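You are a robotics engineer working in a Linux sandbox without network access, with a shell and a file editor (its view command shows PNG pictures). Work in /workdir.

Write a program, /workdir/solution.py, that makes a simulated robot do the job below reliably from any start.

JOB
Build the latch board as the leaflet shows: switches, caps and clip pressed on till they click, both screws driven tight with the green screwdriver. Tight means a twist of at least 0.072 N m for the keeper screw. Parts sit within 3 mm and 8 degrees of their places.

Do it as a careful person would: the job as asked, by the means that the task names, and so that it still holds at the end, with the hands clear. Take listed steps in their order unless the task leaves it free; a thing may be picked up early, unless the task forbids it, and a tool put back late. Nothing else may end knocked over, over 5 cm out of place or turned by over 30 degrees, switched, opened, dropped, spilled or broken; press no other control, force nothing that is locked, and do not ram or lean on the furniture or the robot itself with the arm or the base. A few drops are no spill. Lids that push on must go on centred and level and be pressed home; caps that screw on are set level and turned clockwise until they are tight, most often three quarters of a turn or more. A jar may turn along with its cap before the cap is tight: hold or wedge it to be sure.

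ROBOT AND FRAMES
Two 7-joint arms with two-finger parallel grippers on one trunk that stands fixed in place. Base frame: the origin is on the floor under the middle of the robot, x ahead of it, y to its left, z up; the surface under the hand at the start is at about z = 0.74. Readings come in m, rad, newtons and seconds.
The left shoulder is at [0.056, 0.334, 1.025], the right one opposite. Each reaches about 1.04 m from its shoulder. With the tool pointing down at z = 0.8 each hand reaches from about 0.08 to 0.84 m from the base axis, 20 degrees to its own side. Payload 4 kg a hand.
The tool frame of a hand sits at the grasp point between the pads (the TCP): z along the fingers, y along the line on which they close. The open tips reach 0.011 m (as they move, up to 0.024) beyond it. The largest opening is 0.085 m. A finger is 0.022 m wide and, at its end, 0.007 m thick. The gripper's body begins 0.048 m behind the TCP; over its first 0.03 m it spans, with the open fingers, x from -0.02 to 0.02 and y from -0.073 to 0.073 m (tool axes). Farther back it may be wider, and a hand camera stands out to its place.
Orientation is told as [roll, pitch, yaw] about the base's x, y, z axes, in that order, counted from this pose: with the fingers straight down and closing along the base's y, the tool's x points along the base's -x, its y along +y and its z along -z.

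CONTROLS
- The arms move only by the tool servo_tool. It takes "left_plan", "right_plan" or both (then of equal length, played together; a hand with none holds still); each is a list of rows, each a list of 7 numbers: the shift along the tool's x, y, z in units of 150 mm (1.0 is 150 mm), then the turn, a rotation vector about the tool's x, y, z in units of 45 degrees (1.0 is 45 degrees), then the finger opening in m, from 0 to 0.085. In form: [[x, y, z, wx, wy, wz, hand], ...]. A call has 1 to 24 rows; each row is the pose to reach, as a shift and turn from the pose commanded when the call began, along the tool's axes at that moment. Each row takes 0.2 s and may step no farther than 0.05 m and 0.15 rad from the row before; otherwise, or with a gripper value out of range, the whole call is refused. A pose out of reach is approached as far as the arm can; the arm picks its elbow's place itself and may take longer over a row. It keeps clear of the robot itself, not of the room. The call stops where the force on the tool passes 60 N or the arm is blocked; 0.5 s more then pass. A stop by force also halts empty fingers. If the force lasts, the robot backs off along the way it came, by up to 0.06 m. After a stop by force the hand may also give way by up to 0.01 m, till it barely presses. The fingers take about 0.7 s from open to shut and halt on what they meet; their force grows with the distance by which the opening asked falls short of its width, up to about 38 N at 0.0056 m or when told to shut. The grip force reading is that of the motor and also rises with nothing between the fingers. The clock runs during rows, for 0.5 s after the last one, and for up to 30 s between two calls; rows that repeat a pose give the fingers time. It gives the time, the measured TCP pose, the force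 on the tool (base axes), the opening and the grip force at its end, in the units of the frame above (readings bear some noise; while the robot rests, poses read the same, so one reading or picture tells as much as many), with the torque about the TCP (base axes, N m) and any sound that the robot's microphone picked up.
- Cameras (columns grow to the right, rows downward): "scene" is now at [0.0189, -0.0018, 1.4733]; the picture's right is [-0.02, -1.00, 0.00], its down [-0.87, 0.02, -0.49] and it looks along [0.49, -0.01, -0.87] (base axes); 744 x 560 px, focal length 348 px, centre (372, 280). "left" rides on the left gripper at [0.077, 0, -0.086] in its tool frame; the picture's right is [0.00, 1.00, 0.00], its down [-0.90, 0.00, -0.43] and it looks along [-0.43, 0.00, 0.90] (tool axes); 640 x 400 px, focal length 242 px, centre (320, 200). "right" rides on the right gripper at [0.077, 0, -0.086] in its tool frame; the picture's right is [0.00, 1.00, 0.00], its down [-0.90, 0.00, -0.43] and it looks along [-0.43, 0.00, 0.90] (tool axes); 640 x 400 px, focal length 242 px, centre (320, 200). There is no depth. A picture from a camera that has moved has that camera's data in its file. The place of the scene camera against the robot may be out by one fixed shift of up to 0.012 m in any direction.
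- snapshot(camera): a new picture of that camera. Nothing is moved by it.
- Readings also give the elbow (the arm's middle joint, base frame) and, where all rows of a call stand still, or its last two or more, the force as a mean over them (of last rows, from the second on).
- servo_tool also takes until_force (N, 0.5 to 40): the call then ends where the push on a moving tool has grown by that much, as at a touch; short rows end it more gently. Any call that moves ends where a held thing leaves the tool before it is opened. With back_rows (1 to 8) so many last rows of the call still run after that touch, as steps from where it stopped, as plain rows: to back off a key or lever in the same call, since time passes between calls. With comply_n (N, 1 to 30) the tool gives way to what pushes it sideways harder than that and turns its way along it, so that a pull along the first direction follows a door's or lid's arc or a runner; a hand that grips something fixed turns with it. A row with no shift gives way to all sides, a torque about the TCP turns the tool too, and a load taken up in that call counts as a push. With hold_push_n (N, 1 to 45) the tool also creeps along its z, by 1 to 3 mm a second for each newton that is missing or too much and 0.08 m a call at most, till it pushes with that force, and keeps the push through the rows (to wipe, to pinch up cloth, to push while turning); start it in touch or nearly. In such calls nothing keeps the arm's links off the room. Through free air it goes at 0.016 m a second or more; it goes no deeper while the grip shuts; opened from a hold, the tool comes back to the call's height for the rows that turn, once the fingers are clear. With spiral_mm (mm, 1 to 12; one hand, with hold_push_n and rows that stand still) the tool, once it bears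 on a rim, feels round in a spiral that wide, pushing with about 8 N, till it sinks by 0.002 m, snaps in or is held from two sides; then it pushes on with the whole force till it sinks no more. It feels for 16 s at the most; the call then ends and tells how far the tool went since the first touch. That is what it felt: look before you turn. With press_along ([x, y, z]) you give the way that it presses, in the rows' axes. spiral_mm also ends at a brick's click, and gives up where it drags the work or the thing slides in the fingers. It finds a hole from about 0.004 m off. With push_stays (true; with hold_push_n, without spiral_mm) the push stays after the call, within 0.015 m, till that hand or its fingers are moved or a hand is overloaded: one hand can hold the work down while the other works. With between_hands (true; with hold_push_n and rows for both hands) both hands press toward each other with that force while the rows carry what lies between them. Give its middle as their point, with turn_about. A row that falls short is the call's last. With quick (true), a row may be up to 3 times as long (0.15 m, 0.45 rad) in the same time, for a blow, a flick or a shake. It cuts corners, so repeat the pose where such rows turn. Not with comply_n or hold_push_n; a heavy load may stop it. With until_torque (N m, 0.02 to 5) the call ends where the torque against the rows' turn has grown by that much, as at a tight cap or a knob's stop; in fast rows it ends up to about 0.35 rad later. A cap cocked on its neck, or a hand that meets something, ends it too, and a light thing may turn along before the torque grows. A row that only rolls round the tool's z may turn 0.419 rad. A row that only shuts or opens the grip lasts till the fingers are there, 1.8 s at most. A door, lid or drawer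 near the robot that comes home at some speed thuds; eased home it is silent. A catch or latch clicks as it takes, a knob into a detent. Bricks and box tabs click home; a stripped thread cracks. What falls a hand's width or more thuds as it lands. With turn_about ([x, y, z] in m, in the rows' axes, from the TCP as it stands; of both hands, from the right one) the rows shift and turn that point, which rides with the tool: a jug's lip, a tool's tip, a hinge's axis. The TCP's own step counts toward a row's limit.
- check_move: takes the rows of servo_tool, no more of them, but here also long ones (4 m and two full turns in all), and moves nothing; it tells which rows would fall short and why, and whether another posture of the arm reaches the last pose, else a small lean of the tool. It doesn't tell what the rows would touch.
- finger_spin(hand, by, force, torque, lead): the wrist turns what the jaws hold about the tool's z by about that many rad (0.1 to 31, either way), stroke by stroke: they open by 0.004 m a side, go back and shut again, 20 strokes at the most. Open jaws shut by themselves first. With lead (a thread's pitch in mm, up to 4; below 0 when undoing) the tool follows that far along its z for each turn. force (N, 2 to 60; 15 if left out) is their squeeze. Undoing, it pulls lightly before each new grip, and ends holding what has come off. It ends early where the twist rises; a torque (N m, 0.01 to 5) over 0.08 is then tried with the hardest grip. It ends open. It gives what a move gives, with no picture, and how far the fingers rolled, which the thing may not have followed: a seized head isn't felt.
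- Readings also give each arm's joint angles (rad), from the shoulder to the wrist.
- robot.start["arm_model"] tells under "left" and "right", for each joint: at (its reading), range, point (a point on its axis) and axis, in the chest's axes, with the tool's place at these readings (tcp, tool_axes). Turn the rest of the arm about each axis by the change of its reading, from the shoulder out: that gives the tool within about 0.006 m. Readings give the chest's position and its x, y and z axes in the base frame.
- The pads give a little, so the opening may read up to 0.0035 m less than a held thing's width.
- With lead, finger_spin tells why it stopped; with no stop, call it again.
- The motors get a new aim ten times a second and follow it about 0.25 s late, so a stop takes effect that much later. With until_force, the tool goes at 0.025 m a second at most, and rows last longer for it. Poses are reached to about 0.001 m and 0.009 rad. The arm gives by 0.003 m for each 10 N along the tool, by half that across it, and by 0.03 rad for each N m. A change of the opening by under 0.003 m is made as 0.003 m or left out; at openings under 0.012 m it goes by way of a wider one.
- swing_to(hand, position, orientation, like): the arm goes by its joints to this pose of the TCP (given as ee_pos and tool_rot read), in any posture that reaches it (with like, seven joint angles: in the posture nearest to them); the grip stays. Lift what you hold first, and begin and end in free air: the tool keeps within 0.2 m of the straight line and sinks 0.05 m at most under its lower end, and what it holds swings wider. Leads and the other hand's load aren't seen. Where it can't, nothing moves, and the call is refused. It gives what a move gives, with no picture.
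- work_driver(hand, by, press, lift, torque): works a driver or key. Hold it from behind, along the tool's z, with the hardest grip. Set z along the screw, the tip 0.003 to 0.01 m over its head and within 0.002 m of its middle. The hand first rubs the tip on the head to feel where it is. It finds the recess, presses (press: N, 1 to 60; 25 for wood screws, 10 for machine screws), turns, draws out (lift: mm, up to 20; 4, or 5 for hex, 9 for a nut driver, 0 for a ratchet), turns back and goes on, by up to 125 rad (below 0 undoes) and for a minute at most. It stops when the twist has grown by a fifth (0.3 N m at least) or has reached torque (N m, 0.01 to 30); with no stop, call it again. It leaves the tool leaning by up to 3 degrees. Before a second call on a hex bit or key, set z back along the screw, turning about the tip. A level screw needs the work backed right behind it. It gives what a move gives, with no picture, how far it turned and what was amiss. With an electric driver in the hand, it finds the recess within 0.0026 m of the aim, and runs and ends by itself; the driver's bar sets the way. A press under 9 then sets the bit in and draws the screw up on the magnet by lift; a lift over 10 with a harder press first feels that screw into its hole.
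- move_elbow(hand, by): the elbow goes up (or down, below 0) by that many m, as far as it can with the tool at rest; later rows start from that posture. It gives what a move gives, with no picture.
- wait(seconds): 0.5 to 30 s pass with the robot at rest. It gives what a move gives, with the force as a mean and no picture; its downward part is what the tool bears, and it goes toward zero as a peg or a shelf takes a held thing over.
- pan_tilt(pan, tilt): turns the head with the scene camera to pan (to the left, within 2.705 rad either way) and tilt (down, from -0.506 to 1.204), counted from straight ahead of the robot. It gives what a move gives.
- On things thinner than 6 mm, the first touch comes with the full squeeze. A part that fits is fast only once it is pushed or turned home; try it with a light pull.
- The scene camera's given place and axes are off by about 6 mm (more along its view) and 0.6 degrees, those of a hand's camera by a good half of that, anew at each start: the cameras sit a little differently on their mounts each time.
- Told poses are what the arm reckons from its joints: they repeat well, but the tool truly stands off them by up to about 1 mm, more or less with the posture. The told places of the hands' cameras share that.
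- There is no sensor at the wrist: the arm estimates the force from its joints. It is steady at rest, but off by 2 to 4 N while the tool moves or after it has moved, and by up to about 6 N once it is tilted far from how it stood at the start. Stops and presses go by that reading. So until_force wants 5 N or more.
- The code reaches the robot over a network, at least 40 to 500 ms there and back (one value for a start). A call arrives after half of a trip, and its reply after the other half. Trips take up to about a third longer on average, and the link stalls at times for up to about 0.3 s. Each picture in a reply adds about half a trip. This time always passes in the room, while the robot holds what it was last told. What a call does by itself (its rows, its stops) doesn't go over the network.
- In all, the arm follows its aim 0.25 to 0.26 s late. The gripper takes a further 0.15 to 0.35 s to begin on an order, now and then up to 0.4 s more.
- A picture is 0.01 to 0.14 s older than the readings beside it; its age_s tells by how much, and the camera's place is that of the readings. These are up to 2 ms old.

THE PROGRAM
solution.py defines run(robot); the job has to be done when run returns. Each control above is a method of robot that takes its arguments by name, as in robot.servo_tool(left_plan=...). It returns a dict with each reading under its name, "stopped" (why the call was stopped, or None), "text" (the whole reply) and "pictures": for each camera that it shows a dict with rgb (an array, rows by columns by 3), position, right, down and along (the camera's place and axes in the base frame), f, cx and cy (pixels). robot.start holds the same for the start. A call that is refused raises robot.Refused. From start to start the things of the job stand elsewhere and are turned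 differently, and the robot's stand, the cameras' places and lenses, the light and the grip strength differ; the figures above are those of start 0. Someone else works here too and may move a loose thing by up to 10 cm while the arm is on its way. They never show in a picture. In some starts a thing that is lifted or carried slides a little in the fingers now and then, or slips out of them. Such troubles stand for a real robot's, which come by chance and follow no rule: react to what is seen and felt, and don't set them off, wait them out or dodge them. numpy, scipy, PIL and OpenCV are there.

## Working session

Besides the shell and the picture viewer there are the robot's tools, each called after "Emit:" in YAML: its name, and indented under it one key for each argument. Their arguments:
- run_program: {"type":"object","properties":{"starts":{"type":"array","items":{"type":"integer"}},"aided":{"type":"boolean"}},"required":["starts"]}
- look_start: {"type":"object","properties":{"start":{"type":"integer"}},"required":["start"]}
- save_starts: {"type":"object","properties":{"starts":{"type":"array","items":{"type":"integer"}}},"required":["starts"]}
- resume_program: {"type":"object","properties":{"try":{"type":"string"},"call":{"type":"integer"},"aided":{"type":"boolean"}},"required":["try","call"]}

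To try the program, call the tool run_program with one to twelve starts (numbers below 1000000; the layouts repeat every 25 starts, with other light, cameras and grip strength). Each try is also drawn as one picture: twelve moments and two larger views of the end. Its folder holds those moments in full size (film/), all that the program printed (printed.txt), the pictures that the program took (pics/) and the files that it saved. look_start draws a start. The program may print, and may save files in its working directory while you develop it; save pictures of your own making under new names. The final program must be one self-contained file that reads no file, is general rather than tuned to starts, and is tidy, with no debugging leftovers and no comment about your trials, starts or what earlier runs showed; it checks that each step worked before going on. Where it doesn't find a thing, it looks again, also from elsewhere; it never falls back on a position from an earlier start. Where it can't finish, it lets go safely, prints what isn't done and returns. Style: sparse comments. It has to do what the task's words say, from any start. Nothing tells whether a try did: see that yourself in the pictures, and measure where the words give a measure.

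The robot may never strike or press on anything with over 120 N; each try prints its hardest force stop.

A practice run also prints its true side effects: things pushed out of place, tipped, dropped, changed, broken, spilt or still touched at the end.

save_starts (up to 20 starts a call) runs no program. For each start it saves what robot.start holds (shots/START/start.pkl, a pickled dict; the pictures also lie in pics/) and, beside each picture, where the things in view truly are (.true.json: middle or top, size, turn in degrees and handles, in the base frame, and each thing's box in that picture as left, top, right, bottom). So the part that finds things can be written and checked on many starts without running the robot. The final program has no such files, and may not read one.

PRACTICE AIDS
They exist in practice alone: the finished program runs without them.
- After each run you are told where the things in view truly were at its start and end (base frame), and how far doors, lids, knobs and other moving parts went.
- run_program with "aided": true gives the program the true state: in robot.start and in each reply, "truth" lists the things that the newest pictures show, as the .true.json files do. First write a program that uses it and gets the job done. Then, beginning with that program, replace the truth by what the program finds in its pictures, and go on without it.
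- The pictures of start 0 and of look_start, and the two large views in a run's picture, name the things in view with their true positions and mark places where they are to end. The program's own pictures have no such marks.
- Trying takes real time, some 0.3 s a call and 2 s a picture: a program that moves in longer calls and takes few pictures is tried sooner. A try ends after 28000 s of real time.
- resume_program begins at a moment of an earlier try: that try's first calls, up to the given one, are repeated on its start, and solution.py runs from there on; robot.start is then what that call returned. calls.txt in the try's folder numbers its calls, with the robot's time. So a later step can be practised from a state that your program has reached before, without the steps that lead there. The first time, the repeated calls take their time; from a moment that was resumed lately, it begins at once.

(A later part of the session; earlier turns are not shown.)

```bash
cd /workdir && cat src/00_head.py src/40_arm.py
```

```text
"""Builds the latch board: finds the parts, seats them in the leaflet's order and drives the two screws."""
import contextlib
import functools
import itertools

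import cv2
import numpy as np
from scipy import ndimage
from scipy.spatial import ConvexHull
from scipy.spatial.transform import Rotation

MM = 0.001
DEG = np.pi / 180
EX, EY, EZ = np.eye(3)


# ---------------------------------------------------------------- poses (4 x 4 matrices)

def pose(p=(0, 0, 0), R=None):
    T = np.eye(4)
    T[:3, 3] = p
    if R is not None:
        T[:3, :3] = R
    return T


def rot(vector):
    return Rotation.from_rotvec(np.asarray(vector, float)).as_matrix()


def rotvec(R):
    return Rotation.from_matrix(R[:3, :3]).as_rotvec()


def turn(axis, angle):
    return pose(R=rot(np.asarray(axis, float) * angle))


def inv(T):
    return pose(-T[:3, :3].T @ T[:3, 3], T[:3, :3].T)


def apply(T, points):
    return np.asarray(points) @ T[:3, :3].T + T[:3, 3]


def shifted(T, d):
    return pose(T[:3, 3] + d, T[:3, :3])


def unit(v):
    v = np.asarray(v, float)
    return v / np.maximum(np.linalg.norm(v, axis=-1, keepdims=True), 1e-12)


def wrap(angle):
    return (angle + np.pi) % (2 * np.pi) - np.pi


def dist(a, b):
    return float(np.linalg.norm(np.asarray(a) - b))


# ---------------------------------------------------------------- the arms

TABLE = 0.74
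UPPER_ARM, FOREARM, HAND = 0.4208, 0.3143, 0.3105
ELBOW_UP = [-0.2, 0.45, -0.75, 1.45, 0.3, 1.45, 2.55]


class Trouble(Exception):
    """A step did not work."""


class Refusal(Trouble):
    """The robot would not take a call."""


class Dropped(Trouble):
    """What the hand held has left it."""

    def __init__(self, kind, place):
        super().__init__(f"the {kind.name} slipped out")
        self.kind, self.place = kind, np.r_[place[:2], TABLE]


def facing(yaw, pitch=0.0):
    """Fingers down, then pitched toward the camera's side, then turned about the vertical."""
    return rot(EZ * yaw) @ rot(EY * pitch) @ DOWN


def angle_about(a, b, axis):
    return np.arctan2(np.sum(np.cross(a, b) * axis, -1), np.sum(a * b, -1))


def between(A, B, share):
    return pose(A[:3, 3] + share * (B[:3, 3] - A[:3, 3]), A[:3, :3] @ rot(share * rotvec(inv(A) @ B)))


def line(A, B, step=0.04, swing=0.13):
    n = int(np.ceil(max(dist(A[:3, 3], B[:3, 3]) / step, np.linalg.norm(rotvec(inv(A) @ B)) / swing, 1)))
    return [between(A, B, (k + 1) / n) for k in range(n)]


class Link:
    """The robot, with its newest readings and the count of the snaps that it has heard."""

    def __init__(self, robot):
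        self.robot, self.readings, self.snaps, self.arms = robot, dict(robot.start), 0, []

    def call(self, control, **arguments):
        try:
            reply = getattr(self.robot, control)(**arguments)
        except self.robot.Refused as refusal:
            raise Refusal(f"{control} was refused: {refusal}")
        self.readings.update(reply)
        self.snaps += "heard: snap" in reply["text"]
        for arm in self.arms:
            arm.check_load(reply)
        return reply


class Arm:
    """bound: how far to its own side the middle of its elbow or wrist may go."""

    def __init__(self, link, name, scene):
        self.link, self.name, self.side = link, name, 1 if name == "left" else -1
        joints = link.robot.start["arm_model"][name]["point"]
        self.shoulder = np.array(joints[1]) + link.robot.start["chest position"]
        self.bound = table_end(scene, self.side) - 0.12
        self.mount, self.mat, self.grip = CAMERA, None, WIDE
        self.load, self.width = None, 0.0
        link.arms.append(self)

    def reading(self, key):
        return np.array(self.link.readings[f"{self.name}_{key}"], float)

    @property
    def T(self):
        return pose(self.reading("ee_pos"), Rotation.from_euler("xyz", self.reading("tool_rot")).as_matrix() @ DOWN)

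    @property
    def opening(self):
        return float(self.reading("opening"))

    @property
    def twist(self):
        return self.side * self.reading("joint angles")[6]

    @property
    def tangled(self):
        """Whether its shoulder or its wrist is bent the other way than `posture` takes it to be."""
        joints = self.reading("joint angles")
        return abs(joints[0]) > 1.9 or abs(joints[2]) > 2.2 or joints[5] < 0.1

    @property
    def wields(self):
        """Whether it holds the screwdriver from behind."""
        return bool(self.load and self.load.kind is SCREWDRIVER and self.load.T[2, 0] > 0.9)

    @property
    def swivel(self):
        """How far the elbow is swung outward from its highest place."""
        top, wrist = self.limbs(self.T, 0)
        u, elbow = unit(wrist), self.reading("elbow") - self.shoulder
        return -self.side * angle_about(top - u * (top @ u), elbow, u)

    def limbs(self, T, swivel):
        """The elbow and the wrist, from the shoulder, at a pose of the tool."""
        wrist = T[..., :3, 3] - HAND * T[..., :3, 2] - self.shoulder
        d, u = np.linalg.norm(wrist, axis=-1, keepdims=True), unit(wrist)
        up = unit(EZ - u * u[..., 2:])
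        bulge = up * np.cos(swivel) + self.side * np.cross(up, u) * np.sin(swivel)
        part = np.clip((d * d + UPPER_ARM ** 2 - FOREARM ** 2) / (2 * d), 0, UPPER_ARM - 1e-6)
        return u * part + bulge * np.sqrt(UPPER_ARM ** 2 - part ** 2), wrist

    def posture(self, T):
        """Distance from shoulder to wrist, and the three wrist angles, with the elbow up and a little out."""
        z, (elbow, wrist) = T[..., :3, 2], self.limbs(T, 20 * DEG)
        forearm = unit(wrist - elbow)
        hinge = unit(np.cross(forearm, z))
        return (np.linalg.norm(wrist, axis=-1), angle_about(unit(np.cross(elbow, wrist)), hinge, forearm),
                np.arccos(np.clip(np.sum(forearm * z, -1), -1, 1)), angle_about(-hinge, T[..., :3, 1], z))

    def strain(self, T):
        """How awkward a pose is: 0 is easy, and from 1 on it counts as out of reach."""
        d, roll, bend, twist = self.posture(T)
        outward = self.side * (T[..., 1, 3] - HAND * T[..., 1, 2]) - self.bound
        return np.max([(d - 0.68) / 0.042, (0.33 - d) / 0.05, (np.abs(roll) - 1.5) / 0.6, (0.7 - bend) / 0.25,
                       (bend - 1.6) / 0.3, (np.abs(twist) - 2.4) / 0.6, outward / 0.04 + 1, 0 * d], 0)

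    def safe_rows(self, poses):
        """Through how many of these poses the elbow stays within bounds, however it drifts on the way."""
        swivel, last = self.swivel, self.T
        for k, T in enumerate(poses):
            swivel += 0.6 * np.linalg.norm(rotvec(inv(last) @ T)) + dist(last[:3, 3], T[:3, 3])
            if self.side * (self.shoulder + self.limbs(T, min(swivel, np.pi / 2))[0])[1] > self.bound:
                return k
            last = T
        return len(poses)

    def spare_elbow(self, poses):
        """Raises the elbow if the next poses could take it out of bounds. Gives how many of them to run now."""
        if self.safe_rows(poses) < min(len(poses), 6) and self.swivel > 10 * DEG:
            rise = (self.shoulder + self.limbs(self.T, 0)[0] - self.reading("elbow"))[2]
            self.link.call("move_elbow", hand=self.name, by=float(rise) + 0.005)
        return min(max(self.safe_rows(poses), 2), len(poses))

    def play(self, poses, grip=None, **options):
        """Runs through the poses. Rows count from the commanded pose, for which the measured one stands in."""
        self.grip = self.grip if grip is None else float(np.clip(grip, 0, WIDE))
        start, poses, reply = self.T, list(poses), None
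        while poses:
            count = 24 if options else self.spare_elbow(poses[:24])
            steps = [inv(start) @ T for T in poses[:count]]
            rows = [[*map(float, S[:3, 3] / 0.15), *map(float, rotvec(S) / (np.pi / 4)), self.grip] for S in steps]
            reply = self.servo(rows, **options)
            if reply["stopped"]:
                break
            start, poses = poses[:count][-1], poses[count:]
        return reply

    def servo(self, rows, **options):
        return self.link.call("servo_tool", **{f"{self.name}_plan": rows}, **options)

    def check_load(self, reply):
        if self.load and (f"({self.name} hand): the held thing left" in reply["text"] or self.opening < 0.4 * self.width):
            load, self.load = self.load, None
            raise Dropped(load.kind, apply(self.T @ load.T, load.kind.middle))

    def roll(self, angle):
        angles = np.linspace(0, angle, int(np.ceil(abs(angle) / 0.4)) + 1)
        return self.servo([[0, 0, 0, 0, 0, float(a / (np.pi / 4)), self.grip] for a in [*angles, angle]])

    def through(self, *stops, grip=None, rest=0, step=0.04, **options):
        """Goes in straight lines from stop to stop."""
        poses = []
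        for A, B in zip((self.T,) + stops, stops):
            poses += line(A, B, step) + [B]
        return self.play(poses[:-1] + poses[-1:] * rest, grip, **options)

    def route(self, start, goal, twist=None):
        """A straight way on which the hand rolls the way that the last joint allows."""
        za, zb = start[:3, 2], goal[:3, 2]
        tilt = unit(np.cross(za, zb)) * np.arccos(np.clip(za @ zb, -1, 1))
        roll = angle_about(rot(tilt) @ start[:3, 0], goal[:3, 0], zb)

        def way(roll, n):
            return [pose(start[:3, 3] + s * (goal[:3, 3] - start[:3, 3]), rot(s * tilt) @ start[:3, :3] @ rot(s * roll * EZ))
                    for s in np.arange(n + 1) / n]
        twists = np.unwrap(self.posture(np.array(way(roll, 30)))[3])
        twist = twists[0] if twist is None else twist
        roll -= 2 * np.pi * np.round((twists[-1] + twist + wrap(twists[0] - twist) - twists[0]) / (2 * np.pi))
        n = max(dist(start[:3, 3], goal[:3, 3]) / 0.04, np.hypot(roll, np.linalg.norm(tilt)) / 0.14, 1)
        return way(roll, int(np.ceil(n)))[1:]

    def is_at(self, goal, within=0.004, degrees=2.5):
        return dist(self.T[:3, 3], goal[:3, 3]) < within and np.linalg.norm(rotvec(inv(self.T) @ goal)) < degrees * DEG

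        return self.play([self.T] * 3, opening)

    def rise(self, by, **options):
        return self.through(shifted(self.T, EZ * by), rest=1, **options)

    def feel_down(self, to, force=6):
        """Sinks slowly toward a pose; tells whether it met something on the way."""
        return bool(self.through(to, step=2.5 * MM, rest=1, until_force=force)["stopped"])

    def push(self, force, rows=8, way=-EZ, **options):
        self.play([self.T] * rows, hold_push_n=force, press_along=[float(k) for k in way @ self.T[:3, :3]], **options)

    def push_straight(self, force):
        """The arm gives outward as it bears down, so it aims a little toward its shoulder."""
        self.push(force, way=unit(0.33 * unit((self.shoulder - self.T[:3, 3]) * [1, 1, 0]) - EZ))

    def look(self):
        view = View(self.link.call("snapshot", camera=self.name)["pictures"][self.name], self.T @ self.mount)
        for solid in gripper(self.opening).solids[4:]:
            view.paint(solid, self.T, view.blind)
        view.blind = cv2.dilate(view.blind, np.ones((3, 3), np.uint8))
        return view

    def calibrate(self, least):
        """Finds where the camera sits on the hand, from the pads at several openings."""
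        shots = []
        for opening in (0.055, 0.012, 0.03, WIDE):
            self.play([self.T] * 5, opening)
            picture = self.link.call("snapshot", camera=self.name)["pictures"][self.name]
            shots.append((View(picture, CAMERA), pad_lines(self.opening)))
        mount, found = fit_mount(shots)
        if found < least:
            raise Trouble(f"the {self.name} hand's pads do not show clearly")
        self.mount = mount
```

```bash
cd /workdir && cat src/80_job.py
```

```text
# ---------------------------------------------------------------- seating the parts

RECESS = 4.5 * MM


class Seat:
    """A part's place on the board. entry: how far above it (mm) the part first meets its posts;
    leeway: how far above it the part may come to a stop and still be on them."""

    def __init__(self, kind, local, entry, leeway, clicks=False):
        self.kind, self.local, self.entry, self.leeway, self.clicks = kind, local, entry * MM, leeway * MM, clicks
        self.arm, self.hand, self.snapped = None, None, False
        self.regrasps, self.misses, self.sunk = 0, 0, RECESS

    def places(self, board):
        T = shifted(board @ self.local, EZ * 3.5 * MM * (self.kind is RETURN_SPRING))
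        return turned(T, T[:3, 3], 0 if self.kind is KEEPER_SCREW else self.kind.rests[0][1])


def leaflet():
    switches = (BLACK_SWITCH, -58), (RED_SWITCH, 0), (GREY_SWITCH, 58)
    return ([Seat(kind, at(x, 30), 6.6, 3.5, True) for kind, x in switches]
            + [Seat(CAM_LEVER, at(x, y), 15, 2.5) for x, y in POSTS[:2]] + [Seat(LATCH_SLIDE, at(0, -30), 15, 2.5)]
            + [Seat(PUSH_CAP, at(x, y, 9), 6, 3.5, True) for x, y in POSTS]
            + [Seat(WIRE_CLIP, at(72, 0), 5, 3, True), Seat(RETURN_SPRING, at(84, -30, 4.9), 4, 3)]
            + [Seat(KEEPER_BAR, BAR_SEAT, 0, 3)] + [Seat(KEEPER_SCREW, at(x, 30, 24), 11, 1.5) for x in (-94, 94)])


PROBES = [(0, 0), (1.3, 0), (-1.3, 0), (0.7, 1.2), (0.7, -1.2), (2.6, 0), (-0.7, 1.2), (-0.7, -1.2), (-2.6, 0)]


class Fitter(Hands):
    """Puts the parts on the board."""

    def __init__(self, robot):
        super().__init__(robot)
        self.seats = leaflet()

    def hover(self, arm, seat, local):
        """Brings the held part over its seat and measures both. Gives the view and the hand's pose at the seat."""
        self.travel(arm, shifted(self.bench.board @ local @ inv(arm.load.T), EZ * (seat.entry + 6 * MM)))
        view = arm.look()
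        if seat.kind is not RETURN_SPRING and not self.measure_hold(arm, view) and seat.regrasps < 3:
            seat.regrasps += 1
            raise Trouble(f"the {seat.kind.name} slid in the fingers")
        self.measure_board([view], (self.bench.board @ local)[:3, 3], [(seat.kind.shape, arm.T @ arm.load.T)])
        return view, self.bench.board @ local @ inv(arm.load.T)

    def find_bar(self, view, others=()):
        """Where the loose bar lies on the board, beginning from the line that its colour draws."""
        P = self.bench.board @ BAR_SEAT
        pixels = np.argwhere(tinted(view, "yellow") & (view.blind == 0))[:, ::-1]
        x, y, _ = apply(inv(P), view.ground(pixels, P[2, 3] + 0.007)).T
        near = (np.abs(x) < 0.08) & (np.abs(y) < 0.04)
        if near.sum() > 200 and np.ptp(x[near]) > 0.06:
            slope, offset = np.polyfit(x[near], y[near], 1)
            P = P @ pose(EY * offset, rot(EZ * slope))
        T, found = fit(BAR, P, [view], slack([0.1, 2, 0.5], [1, 0.3, 1.5]), P[:3, :3], others)
        return lengthwise(view, KEEPER_BAR, T, others), found

    def drag_bar(self, arm, start, goal):
        """Pinches the bar with the hand at one pose, and draws it to another."""
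        self.travel(arm, shifted(start, EZ * 0.025), 0.024)
        arm.feel_down(start)
        arm.play([arm.T] * 4, 0.0)
        up = shifted(arm.T, EZ * 2 * MM)
        arm.through(up, shifted(goal, EZ * (up - goal)[2, 3]), goal, step=2 * MM, rest=1, until_force=10)

    def align_bar(self, seat):
        """Swings the bar back over its posts if it has shifted."""
        views, holes = [], np.outer([-1, 1], EX * 0.094)
        for _ in range(4):
            P = self.bench.board @ BAR_SEAT
            views.append(self.inspect(P[:3, 3], 0.19, views[-1:]))
            self.measure_board(views[-1:], P[:3, 3])
            P, (T, found) = self.bench.board @ BAR_SEAT, self.find_bar(views[-1])
            if found > 0.35 and np.linalg.norm((apply(T, holes) - apply(P, holes))[:, :2], axis=1).max() < 3 * MM:
                return
            if found > 0.35:
                self.drag_bar(seat.arm, T @ inv(BAR_SEAT) @ seat.hand, self.bench.board @ seat.hand)
                self.let_go(seat.arm)
        raise Trouble("the keeper bar would not line up with its posts")

    def riding(self, views, others=()):
        """The board's pose if each view shows it tilted on the rim of its fixture, else None."""
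        board, others, fits = self.bench.board, list(others) + self.on_board(), []
        for view in views:
            starts = [board @ at(*step) for step in ((0, 0, 0), (4, 0, 2), (-4, 0, 2), (0, 4, 2), (0, -4, 2))]
            fits.append(max((fit(BOARD, T, [view], slack(2, [2, 1, 1]), board[:3, :3], others, (8, 6, 4, 3, 2, 1.5))
                             for T in starts), key=lambda f: f[1]))
        tilted = all(np.abs(T[2, :2]) @ np.ptp(BOARD.corners, axis=0)[:2] > 3.3 * MM for T, _ in fits)
        T, found = max(fits, key=lambda f: f[1])
        return T if tilted and found > 0.35 else None

    def settle_board(self):
        """Draws the board back into its fixture, by the bar, if it has ridden up."""
        seat, middle = self.seats[-3], self.bench.fixture[:3, 3]
        for _ in range(5):
            views = [self.inspect(middle, 0.2)]
            views.append(self.inspect(middle, 0.2, views))
            T = self.riding(views)
            if T is None:
                return self.measure_board(views, middle)
            self.bench.board = fit(FIXTURE, self.bench.fixture, views, slack([2, 2, 0.1], [0.01, 0.01, 0.5]),
                                   others=[(BOARD, T)])[0] @ BED
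            self.drag_bar(seat.arm, T @ seat.hand, self.bench.board @ seat.hand)
            if (seat.arm.T - self.bench.board @ seat.hand)[2, 3] > 1.5 * MM:
                seat.arm.push(8, 3, spiral_mm=3)
            self.let_go(seat.arm)
        raise Trouble("the board would not go back into its fixture")

    def thread_bar(self, arm, seat, view, T):
        """Feels a screw into the loose bar's hole and draws the bar over the post. Gives the corrected seat pose."""
        board = self.bench.board
        mouth = apply(board, seat.local[:3, 3] - EZ * 5 * MM)
        screw = [(SCREW, arm.T @ arm.load.T)]
        bar, _ = fit(BAR, board @ BAR_SEAT, [view], slack([2, 2, 0.2], [0.05, 0.05, 1]), about=mouth, others=screw,
                     reaches=(10, 8, 6, 4, 3, 2, 1.5))
        bar = lengthwise(view, KEEPER_BAR, bar, screw)
        aside = (apply(bar @ inv(board @ BAR_SEAT), mouth) - mouth) * [1, 1, 0]
        ahead, across = unit(T[:3, 2] * [1, 1, 0]), T[:3, 1]
        for a, b in PROBES:
            P = shifted(T, (a * ahead + b * across) * MM)
            arm.through(shifted(arm.T, EZ * max(P[2, 3] + 0.014 - arm.T[2, 3], 0)), shifted(P, aside + EZ * 0.014), rest=1)
            arm.feel_down(shifted(P, aside + EZ * 0.005), 5)
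            if arm.T[2, 3] - P[2, 3] < 0.007:
                arm.through(shifted(P, EZ * 0.006), step=2 * MM, rest=1)
                return P
        raise Trouble("the screw did not find the bar's hole")

    def insert(self, arm, seat, goal):
        """Lowers the held part onto its posts. Tells whether it snapped home."""
        kind, local, snaps = seat.kind, inv(self.bench.board) @ goal, self.link.snaps
        for _ in range(3):
            view, T = self.hover(arm, seat, local)
            if kind is KEEPER_SCREW:
                T = self.thread_bar(arm, seat, view, T)
            else:
                arm.through(shifted(T, EZ * (seat.entry + 2 * MM)), rest=1)
            if arm.feel_down(shifted(T, -EZ * (0 if kind is RETURN_SPRING else 2 * MM))) and kind is RETURN_SPRING:
                arm.rise(MM)
            if kind is KEEPER_SCREW or arm.T[2, 3] - T[2, 3] > seat.leeway and self.link.snaps == snaps and seat.entry:
                arm.push(5 if kind is KEEPER_SCREW else 10, 3, spiral_mm=3)
            if self.link.snaps > snaps:
                return True
            if arm.T[2, 3] - T[2, 3] < max(seat.leeway, 0.35 * seat.entry * (kind is not KEEPER_SCREW)):
                if seat.clicks and kind.shape is not SWITCH:
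                    arm.push_straight(30)
                    arm.rise(MM)
                return self.link.snaps > snaps
            arm.rise(seat.entry + 0.008)
        raise Trouble(f"the {kind.name} would not go onto its seat")

    def touch(self, arm, seat, R):
        """Sets the shut fingertips on a part; tells how far above its seated top they come to rest."""
        top = apply(self.bench.board @ seat.local, EZ * seat.kind.shape.corners[:, 2].max())
        tips = np.vstack([gripper(0).solids[k].rings[-1] for k in (5, 9)]) @ R.T
        T = pose(top - tips[(tips[:, 2] < tips[:, 2].min() + 0.5 * MM) | (seat.kind in SHINY)].mean(0), R)
        if not arm.is_at(T, 0.06, 35):
            self.travel(arm, shifted(T, EZ * 0.025), 0.0)
        arm.through(shifted(T, EZ * 0.025), rest=2, grip=0.0)
        arm.through(shifted(T, EZ * 0.008), rest=2)
        arm.feel_down(shifted(T, -EZ * 8 * MM))
        return arm.T[2, 3] - T[2, 3]

    def press(self, seat):
        """Presses a part home till it snaps; tells whether it no longer stands proud."""
        arm, snaps = seat.arm, self.link.snaps
        for forces in ((30, 38, 45), (45,), (45,)):
            self.verify(self.look(arm), seat)
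            high = self.touch(arm, seat, (self.bench.board @ seat.hand)[:3, :3])
            for force in forces:
                if high > -2 * MM and self.link.snaps == snaps:
                    arm.push_straight(force)
            seat.snapped = self.link.snaps > snaps
            arm.through(shifted(arm.T, EZ * 0.04), rest=1, grip=0.035)
            if seat.snapped or high < 0.4 * MM:
                return True
        return False

    def bed(self, seat):
        """Rubs the spring to and fro till it lies flat in its pocket. Gives how proud it stands in the end."""
        arm, R = seat.arm, (self.bench.board @ seat.hand)[:3, :3]
        R, along = rot(np.cross(R[:, 2], -EZ)) @ R, self.bench.board[:3, 0]
        for reach in (2, 3.5, 5, 0):
            high = self.touch(arm, seat, R)
            if high > 1.5 * MM and reach:
                rub = [shifted(arm.T, along * reach * MM * np.sin(a)) for a in np.linspace(0, 2 * np.pi, 17)]
                arm.play(rub, hold_push_n=7)
            arm.through(shifted(arm.T, EZ * 0.035), rest=1, grip=0.035)
            if high < 1.5 * MM:
                break
        return high

    def sound(self, seat):
        """Feels how far above its starting height a screw's head stands."""
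        above = apply(self.bench.board @ seat.local, EZ * 0.03)
        hands = [(arm, facing(yaw * DEG, pitch * DEG)) for arm in self.arms for yaw in range(0, 360, 30) for pitch in (0, -8, -15)]
        arm, R = min(hands, key=lambda h: h[0].strain(pose(above - 0.025 * h[1][:, 2], h[1])) ** 2 + 20 * h[1][2, 2])
        high = self.touch(arm, seat, R)
        arm.rise(0.035)
        return high

    def verify(self, view, seat):
        """The pose in which the part shows at its seat; None if it does not show there."""
        kind, P, others = seat.kind, self.bench.board @ seat.local, self.on_board(seat.local)
        self.measure_board([view], P[:3, 3], [(kind.shape, P)])
        P = self.bench.board @ seat.local
        if kind is KEEPER_BAR:
            T, found = self.find_bar(view, others)
            return T if found > 0.35 and looks_like(view, kind, T) else None
        T, found = fit_from([(0, 0, 3), (0, 0, 6)], kind.shape, P, [view], slack([1.5, 1.5, 0.5], [1, 1, 2]), P[:3, :3],
                            unit(P[:3, 3] - view.eye), others)
        return T if looks_like(view, kind, T) and found > 0.25 else None

    def sits(self, seat, T):
        P, middle = self.bench.board @ seat.local, seat.kind.middle
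        return T is not None and dist(apply(T, middle), apply(P, middle)) < 2.5 * MM

    def check(self, seat):
        """Looks at a seat, from elsewhere too unless the part shows to sit there. Gives its pose or None."""
        views = [self.look(seat.arm)]
        poses = [self.verify(views[0], seat)]
        while len(views) < 3 and not self.sits(seat, poses[-1]):
            views.append(self.inspect((self.bench.board @ seat.local)[:3, 3], 0.15 + 0.4 * seat.kind.radius, views))
            poses.append(self.verify(views[-1], seat))
        return next((T for T in poses[::-1] if T is not None), None)

    def confirm_by_eye(self, seat):
        kind, proud = seat.kind, seat.clicks and not seat.snapped and not self.press(seat)
        T = self.check(seat)
        P = self.bench.board @ seat.local
        if proud or not (seat.snapped or self.sits(seat, T)):
            hand, seat.hand = seat.hand, None
            self.tumbled.add(kind)
            if T is not None:
                self.bench.loose.append(Part(kind, 0, T, 1))
            if T is not None or self.retrieve(kind, P[:3, 3], [P]):
                raise Trouble(f"the {kind.name} was not on its seat")
            seat.hand = hand
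            print(f"the {kind.name} went onto its seat, but does not show clearly there")

    def confirm_by_touch(self, seat):
        kind, place = seat.kind, (self.bench.board @ seat.local)[:3, 3]
        self.measure_board([self.inspect(place, 0.17)], place, [(kind.shape, self.bench.board @ seat.local)])
        high = self.bed(seat) if kind is RETURN_SPRING else self.sound(seat)
        if not max(1.5 * MM - seat.sunk, -7 * MM) < high < (1.5 if kind is RETURN_SPRING else 3) * MM:
            seat.hand = None
            if kind is RETURN_SPRING and high > 0:
                self.bench.loose.append(Part(kind, 0, seat.places(self.bench.board)[0], 1))
            else:
                self.retrieve(kind, place)
            raise Trouble(f"the {kind.name} was not on its seat")

    def install(self, seat):
        """Seats a part, unless that is done, and makes sure that it sits there."""
        kind = seat.kind
        self.bench.seated = [pair for pair in self.bench.seated if pair[1] is not seat.local]
        if seat.hand is None:
            if kind is KEEPER_SCREW:
                self.align_bar(self.seats[-3])
            transfer = self.take(kind, seat.places(self.bench.board))
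            seat.snapped, seat.sunk = self.insert(transfer.arm, seat, transfer.goal), RECESS
            seat.arm, seat.hand = transfer.arm, inv(self.bench.board) @ transfer.arm.T
            self.let_go(transfer.arm, 0.035)
        if kind in SHINY:
            self.confirm_by_touch(seat)
        else:
            self.confirm_by_eye(seat)
        self.bench.failed = []
        self.bench.seated.append((kind.shape, seat.local))
```

```bash
cd /workdir && cat src/70_hands.py
```

```text
# ---------------------------------------------------------------- going about the bench

SAFE = 0.79
SURVEY_HEIGHT = 0.904
PATIENCE = 3000
SLIDES = [(3, 0, 0), (-3, 0, 0), (0, 0, 3), (0, 0, -3), (3, 0, 3), (-3, 0, -3)]


class Hands:
    """Moves the two arms over the bench, one at a time, and finds, takes and lays down loose parts."""

    def __init__(self, robot):
        self.link, self.bench = Link(robot), Bench()
        scene = View(self.link.call("snapshot", camera="scene")["pictures"]["scene"])
        self.arms = [Arm(self.link, name, scene) for name in ("left", "right")]
        self.tumbled, self.surveys, self.fumbles, self.pending = set(), 0, 0, None

    def other(self, arm):
        return self.arms[arm is self.arms[0]]

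    def way(self, arm, goal, opening):
        """The easiest way up, across and down to a pose."""
        relief = self.bench.relief() if self.bench.board is not None else None
        load = apply(arm.load.T, arm.load.kind.shape.points[::5]) if arm.load else np.zeros((0, 3))
        body = np.vstack([gripper(opening).corners, load])

        def lifted(T):
            return shifted(T, EZ * max(0, SAFE - apply(T, body)[:, 2].min()))

        def cost(poses):
            strain = np.maximum(arm.strain(np.array(poses)) - max(0.8, *arm.strain(np.array([start, end]))), 0).max()
            room = min(relief.room(T, opening, load) for T in poses) if relief else 1
            return len(poses) + 200 * strain + 20000 * max(0.006 - room, 0)
        start, end = lifted(arm.T), lifted(goal)
        poses = [lifted(T) for T in arm.route(start, end, arm.twist)]
        if cost(poses) > len(poses) + 10:
            middle = np.clip((start[:3, 3] + end[:3, 3]) / 2, [0.42, -0.3, 0.84], [0.55, 0.3, 1])
            stops = [pose(middle + [0, y * arm.side, 0], facing(yaw * DEG)) for y in (0, 0.1) for yaw in range(0, 360, 45)]
            poses = min([poses] + [[lifted(T) for T in arm.route(start, stop, arm.twist) + arm.route(stop, end)] for stop in stops],
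                        key=cost)
        stops = [arm.T, start] + poses + [end, goal, goal]
        return [T for A, B in zip(stops, stops[1:]) for T in line(A, B, 0.046, 0.146)]

    def travel(self, arm, goal, grip=None, alone=True, within=0.004):
        if alone:
            self.park(self.other(arm))
        if not arm.load and grip is not None and abs(grip - arm.grip) > 0.003 and arm.T[2, 3] < SAFE:
            arm.rise(SAFE - arm.T[2, 3])
        for attempt in range(2):
            if attempt or arm.tangled:
                self.regroup(arm)
            reply = arm.play(self.way(arm, goal, arm.opening if grip is None else max(grip, arm.opening)), grip)
            if arm.is_at(goal, within):
                return
        raise Trouble(f"the {arm.name} hand did not arrive: {reply['stopped'] or 'out of reach'}")

    def regroup(self, arm):
        """Swings an arm into its usual posture."""
        x, y, z = arm.T[:3, 3]
        arm.through(pose([min(x, 0.7), y, max(z, 0.85)], arm.T[:3, :3]))
        for stop, end in itertools.product(([min(x, 0.55), y, 0.95], [0.55, 0.3 * arm.side, 1.05]), (0.48, 0.62)):
            arm.through(pose(stop, arm.T[:3, :3]))
            with contextlib.suppress(Refusal):
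                return self.link.call("swing_to", hand=arm.name, position=[end, 0.3 * arm.side, 1.02], orientation=[0, 0, 0],
                                      like=ELBOW_UP)

    def park(self, arm):
        place = np.array([0.33, 0.45 * arm.side, 0.95])
        if dist(arm.T[:3, 3], place) > 0.03:
            self.travel(arm, pose(place, facing(60 * DEG * arm.side)), alone=False, within=0.03)

    def look(self, arm):
        return classify(arm.look(), arm.mat)

    def survey(self):
        """Looks the whole table over, from other places each time."""
        views, shift, yaw = [], (0, 0.05, -0.04)[self.surveys % 3], (0, 90, -60)[self.surveys % 3] * DEG
        self.surveys += 1
        for arm in self.arms:
            own = []
            for x, y in ((0.41, 0.36), (0.56, 0.36), (0.70, 0.36), (0.70, 0.12), (0.56, 0.12), (0.41, 0.12)):
                R = rot(EY * -8 * DEG * (x > 0.6)) @ facing(yaw * arm.side)
                place = [min(x - 0.06 * (1 - np.cos(yaw)), 0.7), (y + shift - 0.05 * np.sin(yaw)) * arm.side, SURVEY_HEIGHT]
                self.travel(arm, pose(place, R), WIDE, within=0.04)
                if arm.mount is CAMERA:
                    arm.calibrate(0.75 - 0.08 * self.surveys)
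                own.append(arm.look())
            arm.mat = np.median([mat_colour(view) for view in own], 0)
            views += [classify(view, arm.mat) for view in own]
        self.bench.chart(views, self.tumbled)

    def inspect(self, place, distance, avoid=(), slant=0.13):
        """A view of a place from this far off, facing another way than the views to avoid."""
        relief, options = self.bench.relief(), []
        for arm, yaw, pitch in itertools.product(self.arms, range(0, 360, 30), (0, -15, 15, -30, 30, -45)):
            R = facing(yaw * DEG, pitch * DEG)
            T = pose(place - R @ [CAMERA[0, 3] - slant * distance, 0, CAMERA[2, 3] + distance], R)
            if arm.strain(T) < 0.9:
                alike = sum(max((T @ CAMERA)[:3, 0] @ view.T[:3, 0], 0) ** 2 for view in avoid)
                options.append(((pitch / 25) ** 2 + arm.strain(T) + np.linalg.norm(T - arm.T) * 0.4 + 4 * alike, arm, T))
        for _, arm, T in sorted(options, key=lambda o: o[0]):
            if relief.room(T, WIDE) > 0.012:
                self.travel(arm, T, WIDE, within=0.02)
                return self.look(arm)
        raise Trouble("a place could not be looked at")

    def on_board(self, but=None):
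        return [(shape, self.bench.board @ local) for shape, local in self.bench.seated if local is not but]

    def measure_board(self, views, about, others=()):
        """Follows the board, which lies loose in its fixture. Gives the share of its edges that were found."""
        board, fits = self.bench.board, []
        for x, y in ((0, 0), (2, 0), (-2, 0), (0, 2), (0, -2)):
            if not fits or fits[0][1] < 0.45:
                T, found = fit(BOARD, board @ at(x, y), views, slack([1.5, 1.5, 0.3], [0.02, 0.02, 0.5]),
                               others=list(others) + self.on_board(), about=about)
                fits.append((T, found - 0.05 * bool(fits)))
        T, found = max(fits, key=lambda f: f[1])
        if found > 0.3:
            self.bench.board = T
        return found

    def note(self, view, kind, near=None, within=1.0):
        kinds = SHINY if kind in SHINY else (kind,)
        self.bench.take_in([p for k in kinds for p in self.bench.spot(view, k, near, within, k in self.tumbled)])

    def known(self, kind):
        return [part for part in self.bench.loose if part.kind is kind]

    def search(self, kind, place, distances):
        """Looks round a place till one more part of this kind is known; tells whether it came to that."""
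        count, views = len(self.known(kind)), []
        for distance in distances:
            with contextlib.suppress(Trouble):
                views.append(self.inspect(place, distance, views))
                self.note(views[-1], kind)
            if len(self.known(kind)) > count:
                return True
        return False

    def find(self, kind, near):
        """The loose parts of this kind, the surest and nearest to a place first. If none is known, it is searched for."""
        for afresh in (False, True):
            if afresh and not self.known(kind):
                self.survey()
            for place in self.bench.unexplained(kind)[:4]:
                if not self.known(kind):
                    self.search(kind, place, (0.16 + kind.radius,) * 2)
        if not self.known(kind):
            self.fish(kind, self.bench.board[:3, 3])
        if not self.known(kind):
            raise Trouble(f"no {kind.name} was found")
        return sorted(self.known(kind), key=lambda part: dist(part.place, near) + 10 * max(0.76 - part.score, 0))

    def lose(self, part):
        """Gives up where a part was thought to lie, and looks for it nearby."""
        self.bench.loose = [p for p in self.bench.loose if p is not part]
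        self.search(part.kind, part.place, (0.26, 0.2, 0.26))

    def approach(self, part, transfer, trust):
        """Looks at the part from just before the grasp; gives it if it lies as the plan took it to.

        trust: how much that reading is favoured over a fresh one.
        """
        arm, relief, poses = transfer.arm, self.bench.relief(), []
        for aside in (-0.025, -0.012, 0, 0.015):
            T = transfer.tool @ pose([aside, 0, -0.04])
            up = max(0.005 - relief.room(T, transfer.opening), 0)
            poses.append((max(arm.strain(shifted(T, EZ * up)), 0.9) + 10 * up + aside, shifted(T, EZ * up)))
        self.travel(arm, min(poses, key=lambda p: p[0])[1], transfer.opening, within=0.015)
        view, kind = self.look(arm), part.kind
        self.bench.loose.remove(part)
        others = len(self.known(kind))
        self.note(view, kind, part.place, 0.13)
        seen = [p for p in self.bench.loose if p.kind is kind and dist(p.place, part.place) < 0.025]
        tracked = faced(view, track(view, part)) if kind in self.tumbled else track(view, part)
        rivals = [p for p in self.bench.loose if p.kind in SHINY and self.bench.clash(p, tracked)] if kind in SHINY else []
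        if tracked.score > max([CREDIBLE] + [p.score - trust for p in seen + rivals]):
            self.bench.take_in([tracked])
            seen = [tracked]
        if len(self.known(kind)) == others and not seen:
            self.bench.failed.append(transfer.tool)
            self.lose(part)
        if not seen:
            return None
        seen = min(seen, key=lambda p: dist(p.place, part.place))
        seen.T, planned = lengthwise(view, kind, seen.T), transfer.tool
        transfer.start = min(turned(seen.T, seen.place, kind.rests[seen.rest][1]),
                             key=lambda T: np.linalg.norm(rotvec(inv(T) @ transfer.start)))
        if not kind.rests[seen.rest][1]:
            transfer.start = pose(transfer.start[:3, 3], (planned @ turn(EX, -transfer.roll) @ inv(transfer.G))[:3, :3])
        room = self.bench.relief(seen).room(transfer.tool, transfer.opening)
        same = dist(planned[:3, 3], transfer.tool[:3, 3]) < 0.008 and np.linalg.norm(rotvec(inv(planned) @ transfer.tool)) < 0.2
        return seen if same and seen.rest == part.rest and room > -1.5 * MM and arm.strain(transfer.tool) < 1.1 else None

    def pick(self, part, transfer):
        arm, grip, T = transfer.arm, transfer.grip, transfer.tool
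        arm.through(shifted(T, EZ * max(arm.T[2, 3] - T[2, 3], 0.02)), shifted(T, EZ * 0.018), shifted(T, EZ * 0.005), rest=1)
        touched = arm.feel_down(shifted(T, -EZ * 5 * MM))
        level = apply(arm.T, gripper(arm.opening).corners)[:, 2].min() - TABLE
        if level > apply(T, gripper(arm.opening).corners)[:, 2].min() - TABLE + 2.5 * MM:
            raise Trouble(f"the fingers met something beside the {part.kind.name}")
        level *= touched and abs(level) < 2 * MM
        arm.play([shifted(arm.T, EZ * (T[2, 3] + level - arm.T[2, 3]))] * 4, 0.0)
        if not -3.5 * MM < arm.opening - grip.width < 4 * MM:
            arm.set_grip(transfer.opening)
            raise Trouble(f"the fingers did not close on the {part.kind.name} as they should")
        self.bench.loose.remove(part)
        held = inv(arm.T) @ shifted(transfer.start, EZ * level)
        pinch, axis = apply(held, grip.point), held[:3, :3] @ grip.axis
        square = rot(np.cross(axis, EY * np.sign(axis[1])))
        arm.load = Part(part.kind, part.rest, pose(pinch * [1, 0, 1], square) @ pose(-pinch) @ held, part.score)
        arm.width = arm.opening
        arm.rise(0.05)

    def measure_hold(self, arm, view):
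        """Finds the held part in the hand's own picture; tells whether it sits about as it was taken."""
        load, R = arm.load, arm.T[:3, :3]
        freedom = slack([2, 1, 1], [0.3, 1, 0.3]) if load.kind is SCREWDRIVER else slack([1, 1.5, 0.4], [0.3, 0.7, 1])
        steps = SLIDES[:2] if load.kind is KEEPER_SCREW else SLIDES
        before, sight = load.place, unit(load.place - CAMERA[:3, 3])
        T, found = fit_from(steps, load.kind.shape, arm.T @ load.T, [view], freedom, R, R @ sight)
        load.T = inv(arm.T) @ lengthwise(view, load.kind, T)
        return abs(np.cross(load.place - before, sight)[1]) < 1.5 * MM and found > 0.18 and arm.opening > arm.width - 1.2 * MM

    def let_go(self, arm, lift=0.04, by=RELEASE):
        arm.load = None
        arm.set_grip(arm.opening + by)
        if arm.opening > arm.grip + 0.6 * MM:  # the fingers have come down on something wider
            arm.set_grip(arm.opening + RELEASE)
        arm.rise(lift)

    def lay_down(self, arm, goal, rest, release=RELEASE):
        """Lays the held part on the table, as near to this pose as its hold allows."""
        load = arm.load
        T = above_table(goal @ inv(load.T), arm.opening)
        self.travel(arm, shifted(T, EZ * 0.008))
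        if arm.feel_down(shifted(T, -EZ * 4 * MM)):
            arm.rise(0.5 * MM)
        self.let_go(arm, by=release)
        self.bench.loose.append(Part(load.kind, rest, goal, load.score))

    def fish(self, kind, place, also=()):
        """Lifts a part that lies anyhow near a place onto a free spot; tells whether it found one there."""
        for within, distance in ((0.13, 0.22), (0.02 + kind.radius, 0.14 + 0.6 * kind.radius)):
            views = []
            for _ in range(4):
                views.append(self.inspect(place, distance, views, 0.5))
            self.measure_board(views, self.bench.board[:3, 3], [(kind.shape, T) for T in also])
            stray = Stray(self.bench, kind, views, also)
            hull = stray.hull(place, within)
            if hull is None:
                return False
            place = hull.mean(0)
        P = stray.pose(hull)
        pinch = plan_pinch(self.bench, self.arms, kind, P)
        if pinch is None:
            raise Trouble(f"the {kind.name} lies where no grasp reaches it")
        arm, T, opening = pinch
        self.bench.failed.append(T)
        self.travel(arm, shifted(T, EZ * 0.03), opening)
        if kind in SHINY:  # round things need the fingertips as low as they go
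            arm.feel_down(shifted(T, -EZ * 4 * MM), 5)
        elif arm.feel_down(T):
            arm.rise(0.5 * MM)
        arm.play([arm.T] * 4, 0.0)
        if arm.opening < 2.5 * MM:
            arm.set_grip(opening)
            raise Trouble(f"the fingers missed the {kind.name}")
        self.bench.sweep(kind.shape, P)
        flat = kind.lying(0, *apply(P, kind.middle)[:2], np.arctan2(P[1, 0], P[0, 0]))
        flat = shifted(flat, EZ * (apply(P, kind.shape.corners)[:, 2].min() - TABLE - MM))
        arm.load, arm.width = Part(kind, 0, inv(arm.T) @ flat, 0), arm.opening
        arm.through(shifted(arm.T, EZ * 0.02), shifted(arm.T, EZ * 0.05), step=0.005)
        self.set_aside(arm)
        return True

    def retrieve(self, kind, place, also=(), tries=4):
        """Gets a part that went astray near a place back onto the table; tells whether it was found."""
        self.tumbled.add(kind)
        self.pending = functools.partial(self.retrieve, kind, place, also, tries - 1) if tries > 1 else None
        found = self.search(kind, place, (0.26, 0.2)) or self.fish(kind, place, also)
        self.pending = None
        return found

    def dislodge(self, part):
        """Fishes up a part that does not lie as it seems to."""
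        self.bench.forget(part)
        if not self.fish(part.kind, part.place):
            raise Trouble(f"the {part.kind.name} does not show where it seemed to lie")

    def shove(self, part, seats):
        """Frees a part that no planned grasp reaches."""
        stroke = plan_shove(self.bench, self.arms, part, seats)
        if stroke is None:
            return self.dislodge(part)
        arm, poses = stroke
        self.travel(arm, shifted(poses[0], EZ * 0.012), 0.0)
        if not arm.feel_down(poses[0]):
            arm.play(poses[1:] + poses[-1:], until_force=12)
        arm.through(shifted(arm.T, EZ * 0.03 - 0.1 * (poses[-1] - poses[0])[:3, 3]))
        self.lose(part)

    def take(self, kind, seats, last=None):
        """Gets a part of this kind into a hand, held so that it can go to one of the seats. Gives the transfer."""
        stuck = misses = 0
        for _ in range(14):
            parts = self.find(kind, seats[0][:3, 3])
            plans = ((part, plan(self.bench, self.arms, part, seats, last)) for part in parts)
            part, transfer = next((p for p in plans if p[1]), (parts[0], None))
            if misses > 4 or self.fumbles > 1:
                misses = self.fumbles = 0
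                self.dislodge(part)
                continue
            if transfer is None:
                stuck += 1
                remedies = {1: lambda: self.lose(part), 4: self.survey, 7: lambda: self.dislodge(part)}
                remedies.get(stuck, lambda: self.shove(part, seats))()
                continue
            try:
                part = self.approach(part, transfer, 0.06 * misses - 0.03)
                misses = misses + 1 if part is None else 0
                if part is None:
                    continue
                self.pick(part, transfer)
            except Dropped:
                raise
            except Trouble:
                self.bench.failed.append(transfer.tool)
                self.fumbles += 1
                raise
            self.fumbles = 0
            if transfer.rest == SEAT:
                return transfer
            if kind not in SHINY:
                self.measure_hold(transfer.arm, transfer.arm.look())
            self.lay_down(transfer.arm, transfer.goal, transfer.rest)
        raise Trouble(f"the {kind.name} could not be taken")

    def set_aside(self, arm):
        """Lays the held part on a free spot, and looks how it has come to lie."""
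        load, spot = arm.load, self.bench.free_spot(arm.load.kind)
        goals = [load.kind.lying(load.rest, *spot[:2], yaw * DEG) for yaw in range(0, 360, 15)]
        self.lay_down(arm, min(goals, key=lambda P: arm.strain(P @ inv(load.T))), load.rest, 0.02)
        self.tumbled.add(load.kind)
        self.lose(self.bench.loose[-1])

    def recover(self, trouble=None):
        """Gets the hands clear after a trouble, and looks for what fell."""
        if isinstance(trouble, Dropped):
            self.pending = functools.partial(self.retrieve, trouble.kind, trouble.place)
        for arm in self.arms:
            if arm.T[2, 3] < SAFE:
                arm.rise(0.03)
            if arm.load and not arm.wields:
                self.set_aside(arm)
        if self.pending:
            self.pending()

    def insist(self, step, *arguments, tries=16):
        """Does a step, and again after each trouble."""
        trouble = None
        for attempt in range(tries):
            if attempt > 2 and self.link.readings["time"] > PATIENCE:
                break
            try:
                if trouble:
                    self.recover(trouble)
                return step(*arguments)
            except Exception as new:  # a misread picture may also end in a numerical error
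                trouble = new
                print(f"trouble: {trouble}")
        raise Trouble(trouble)
```

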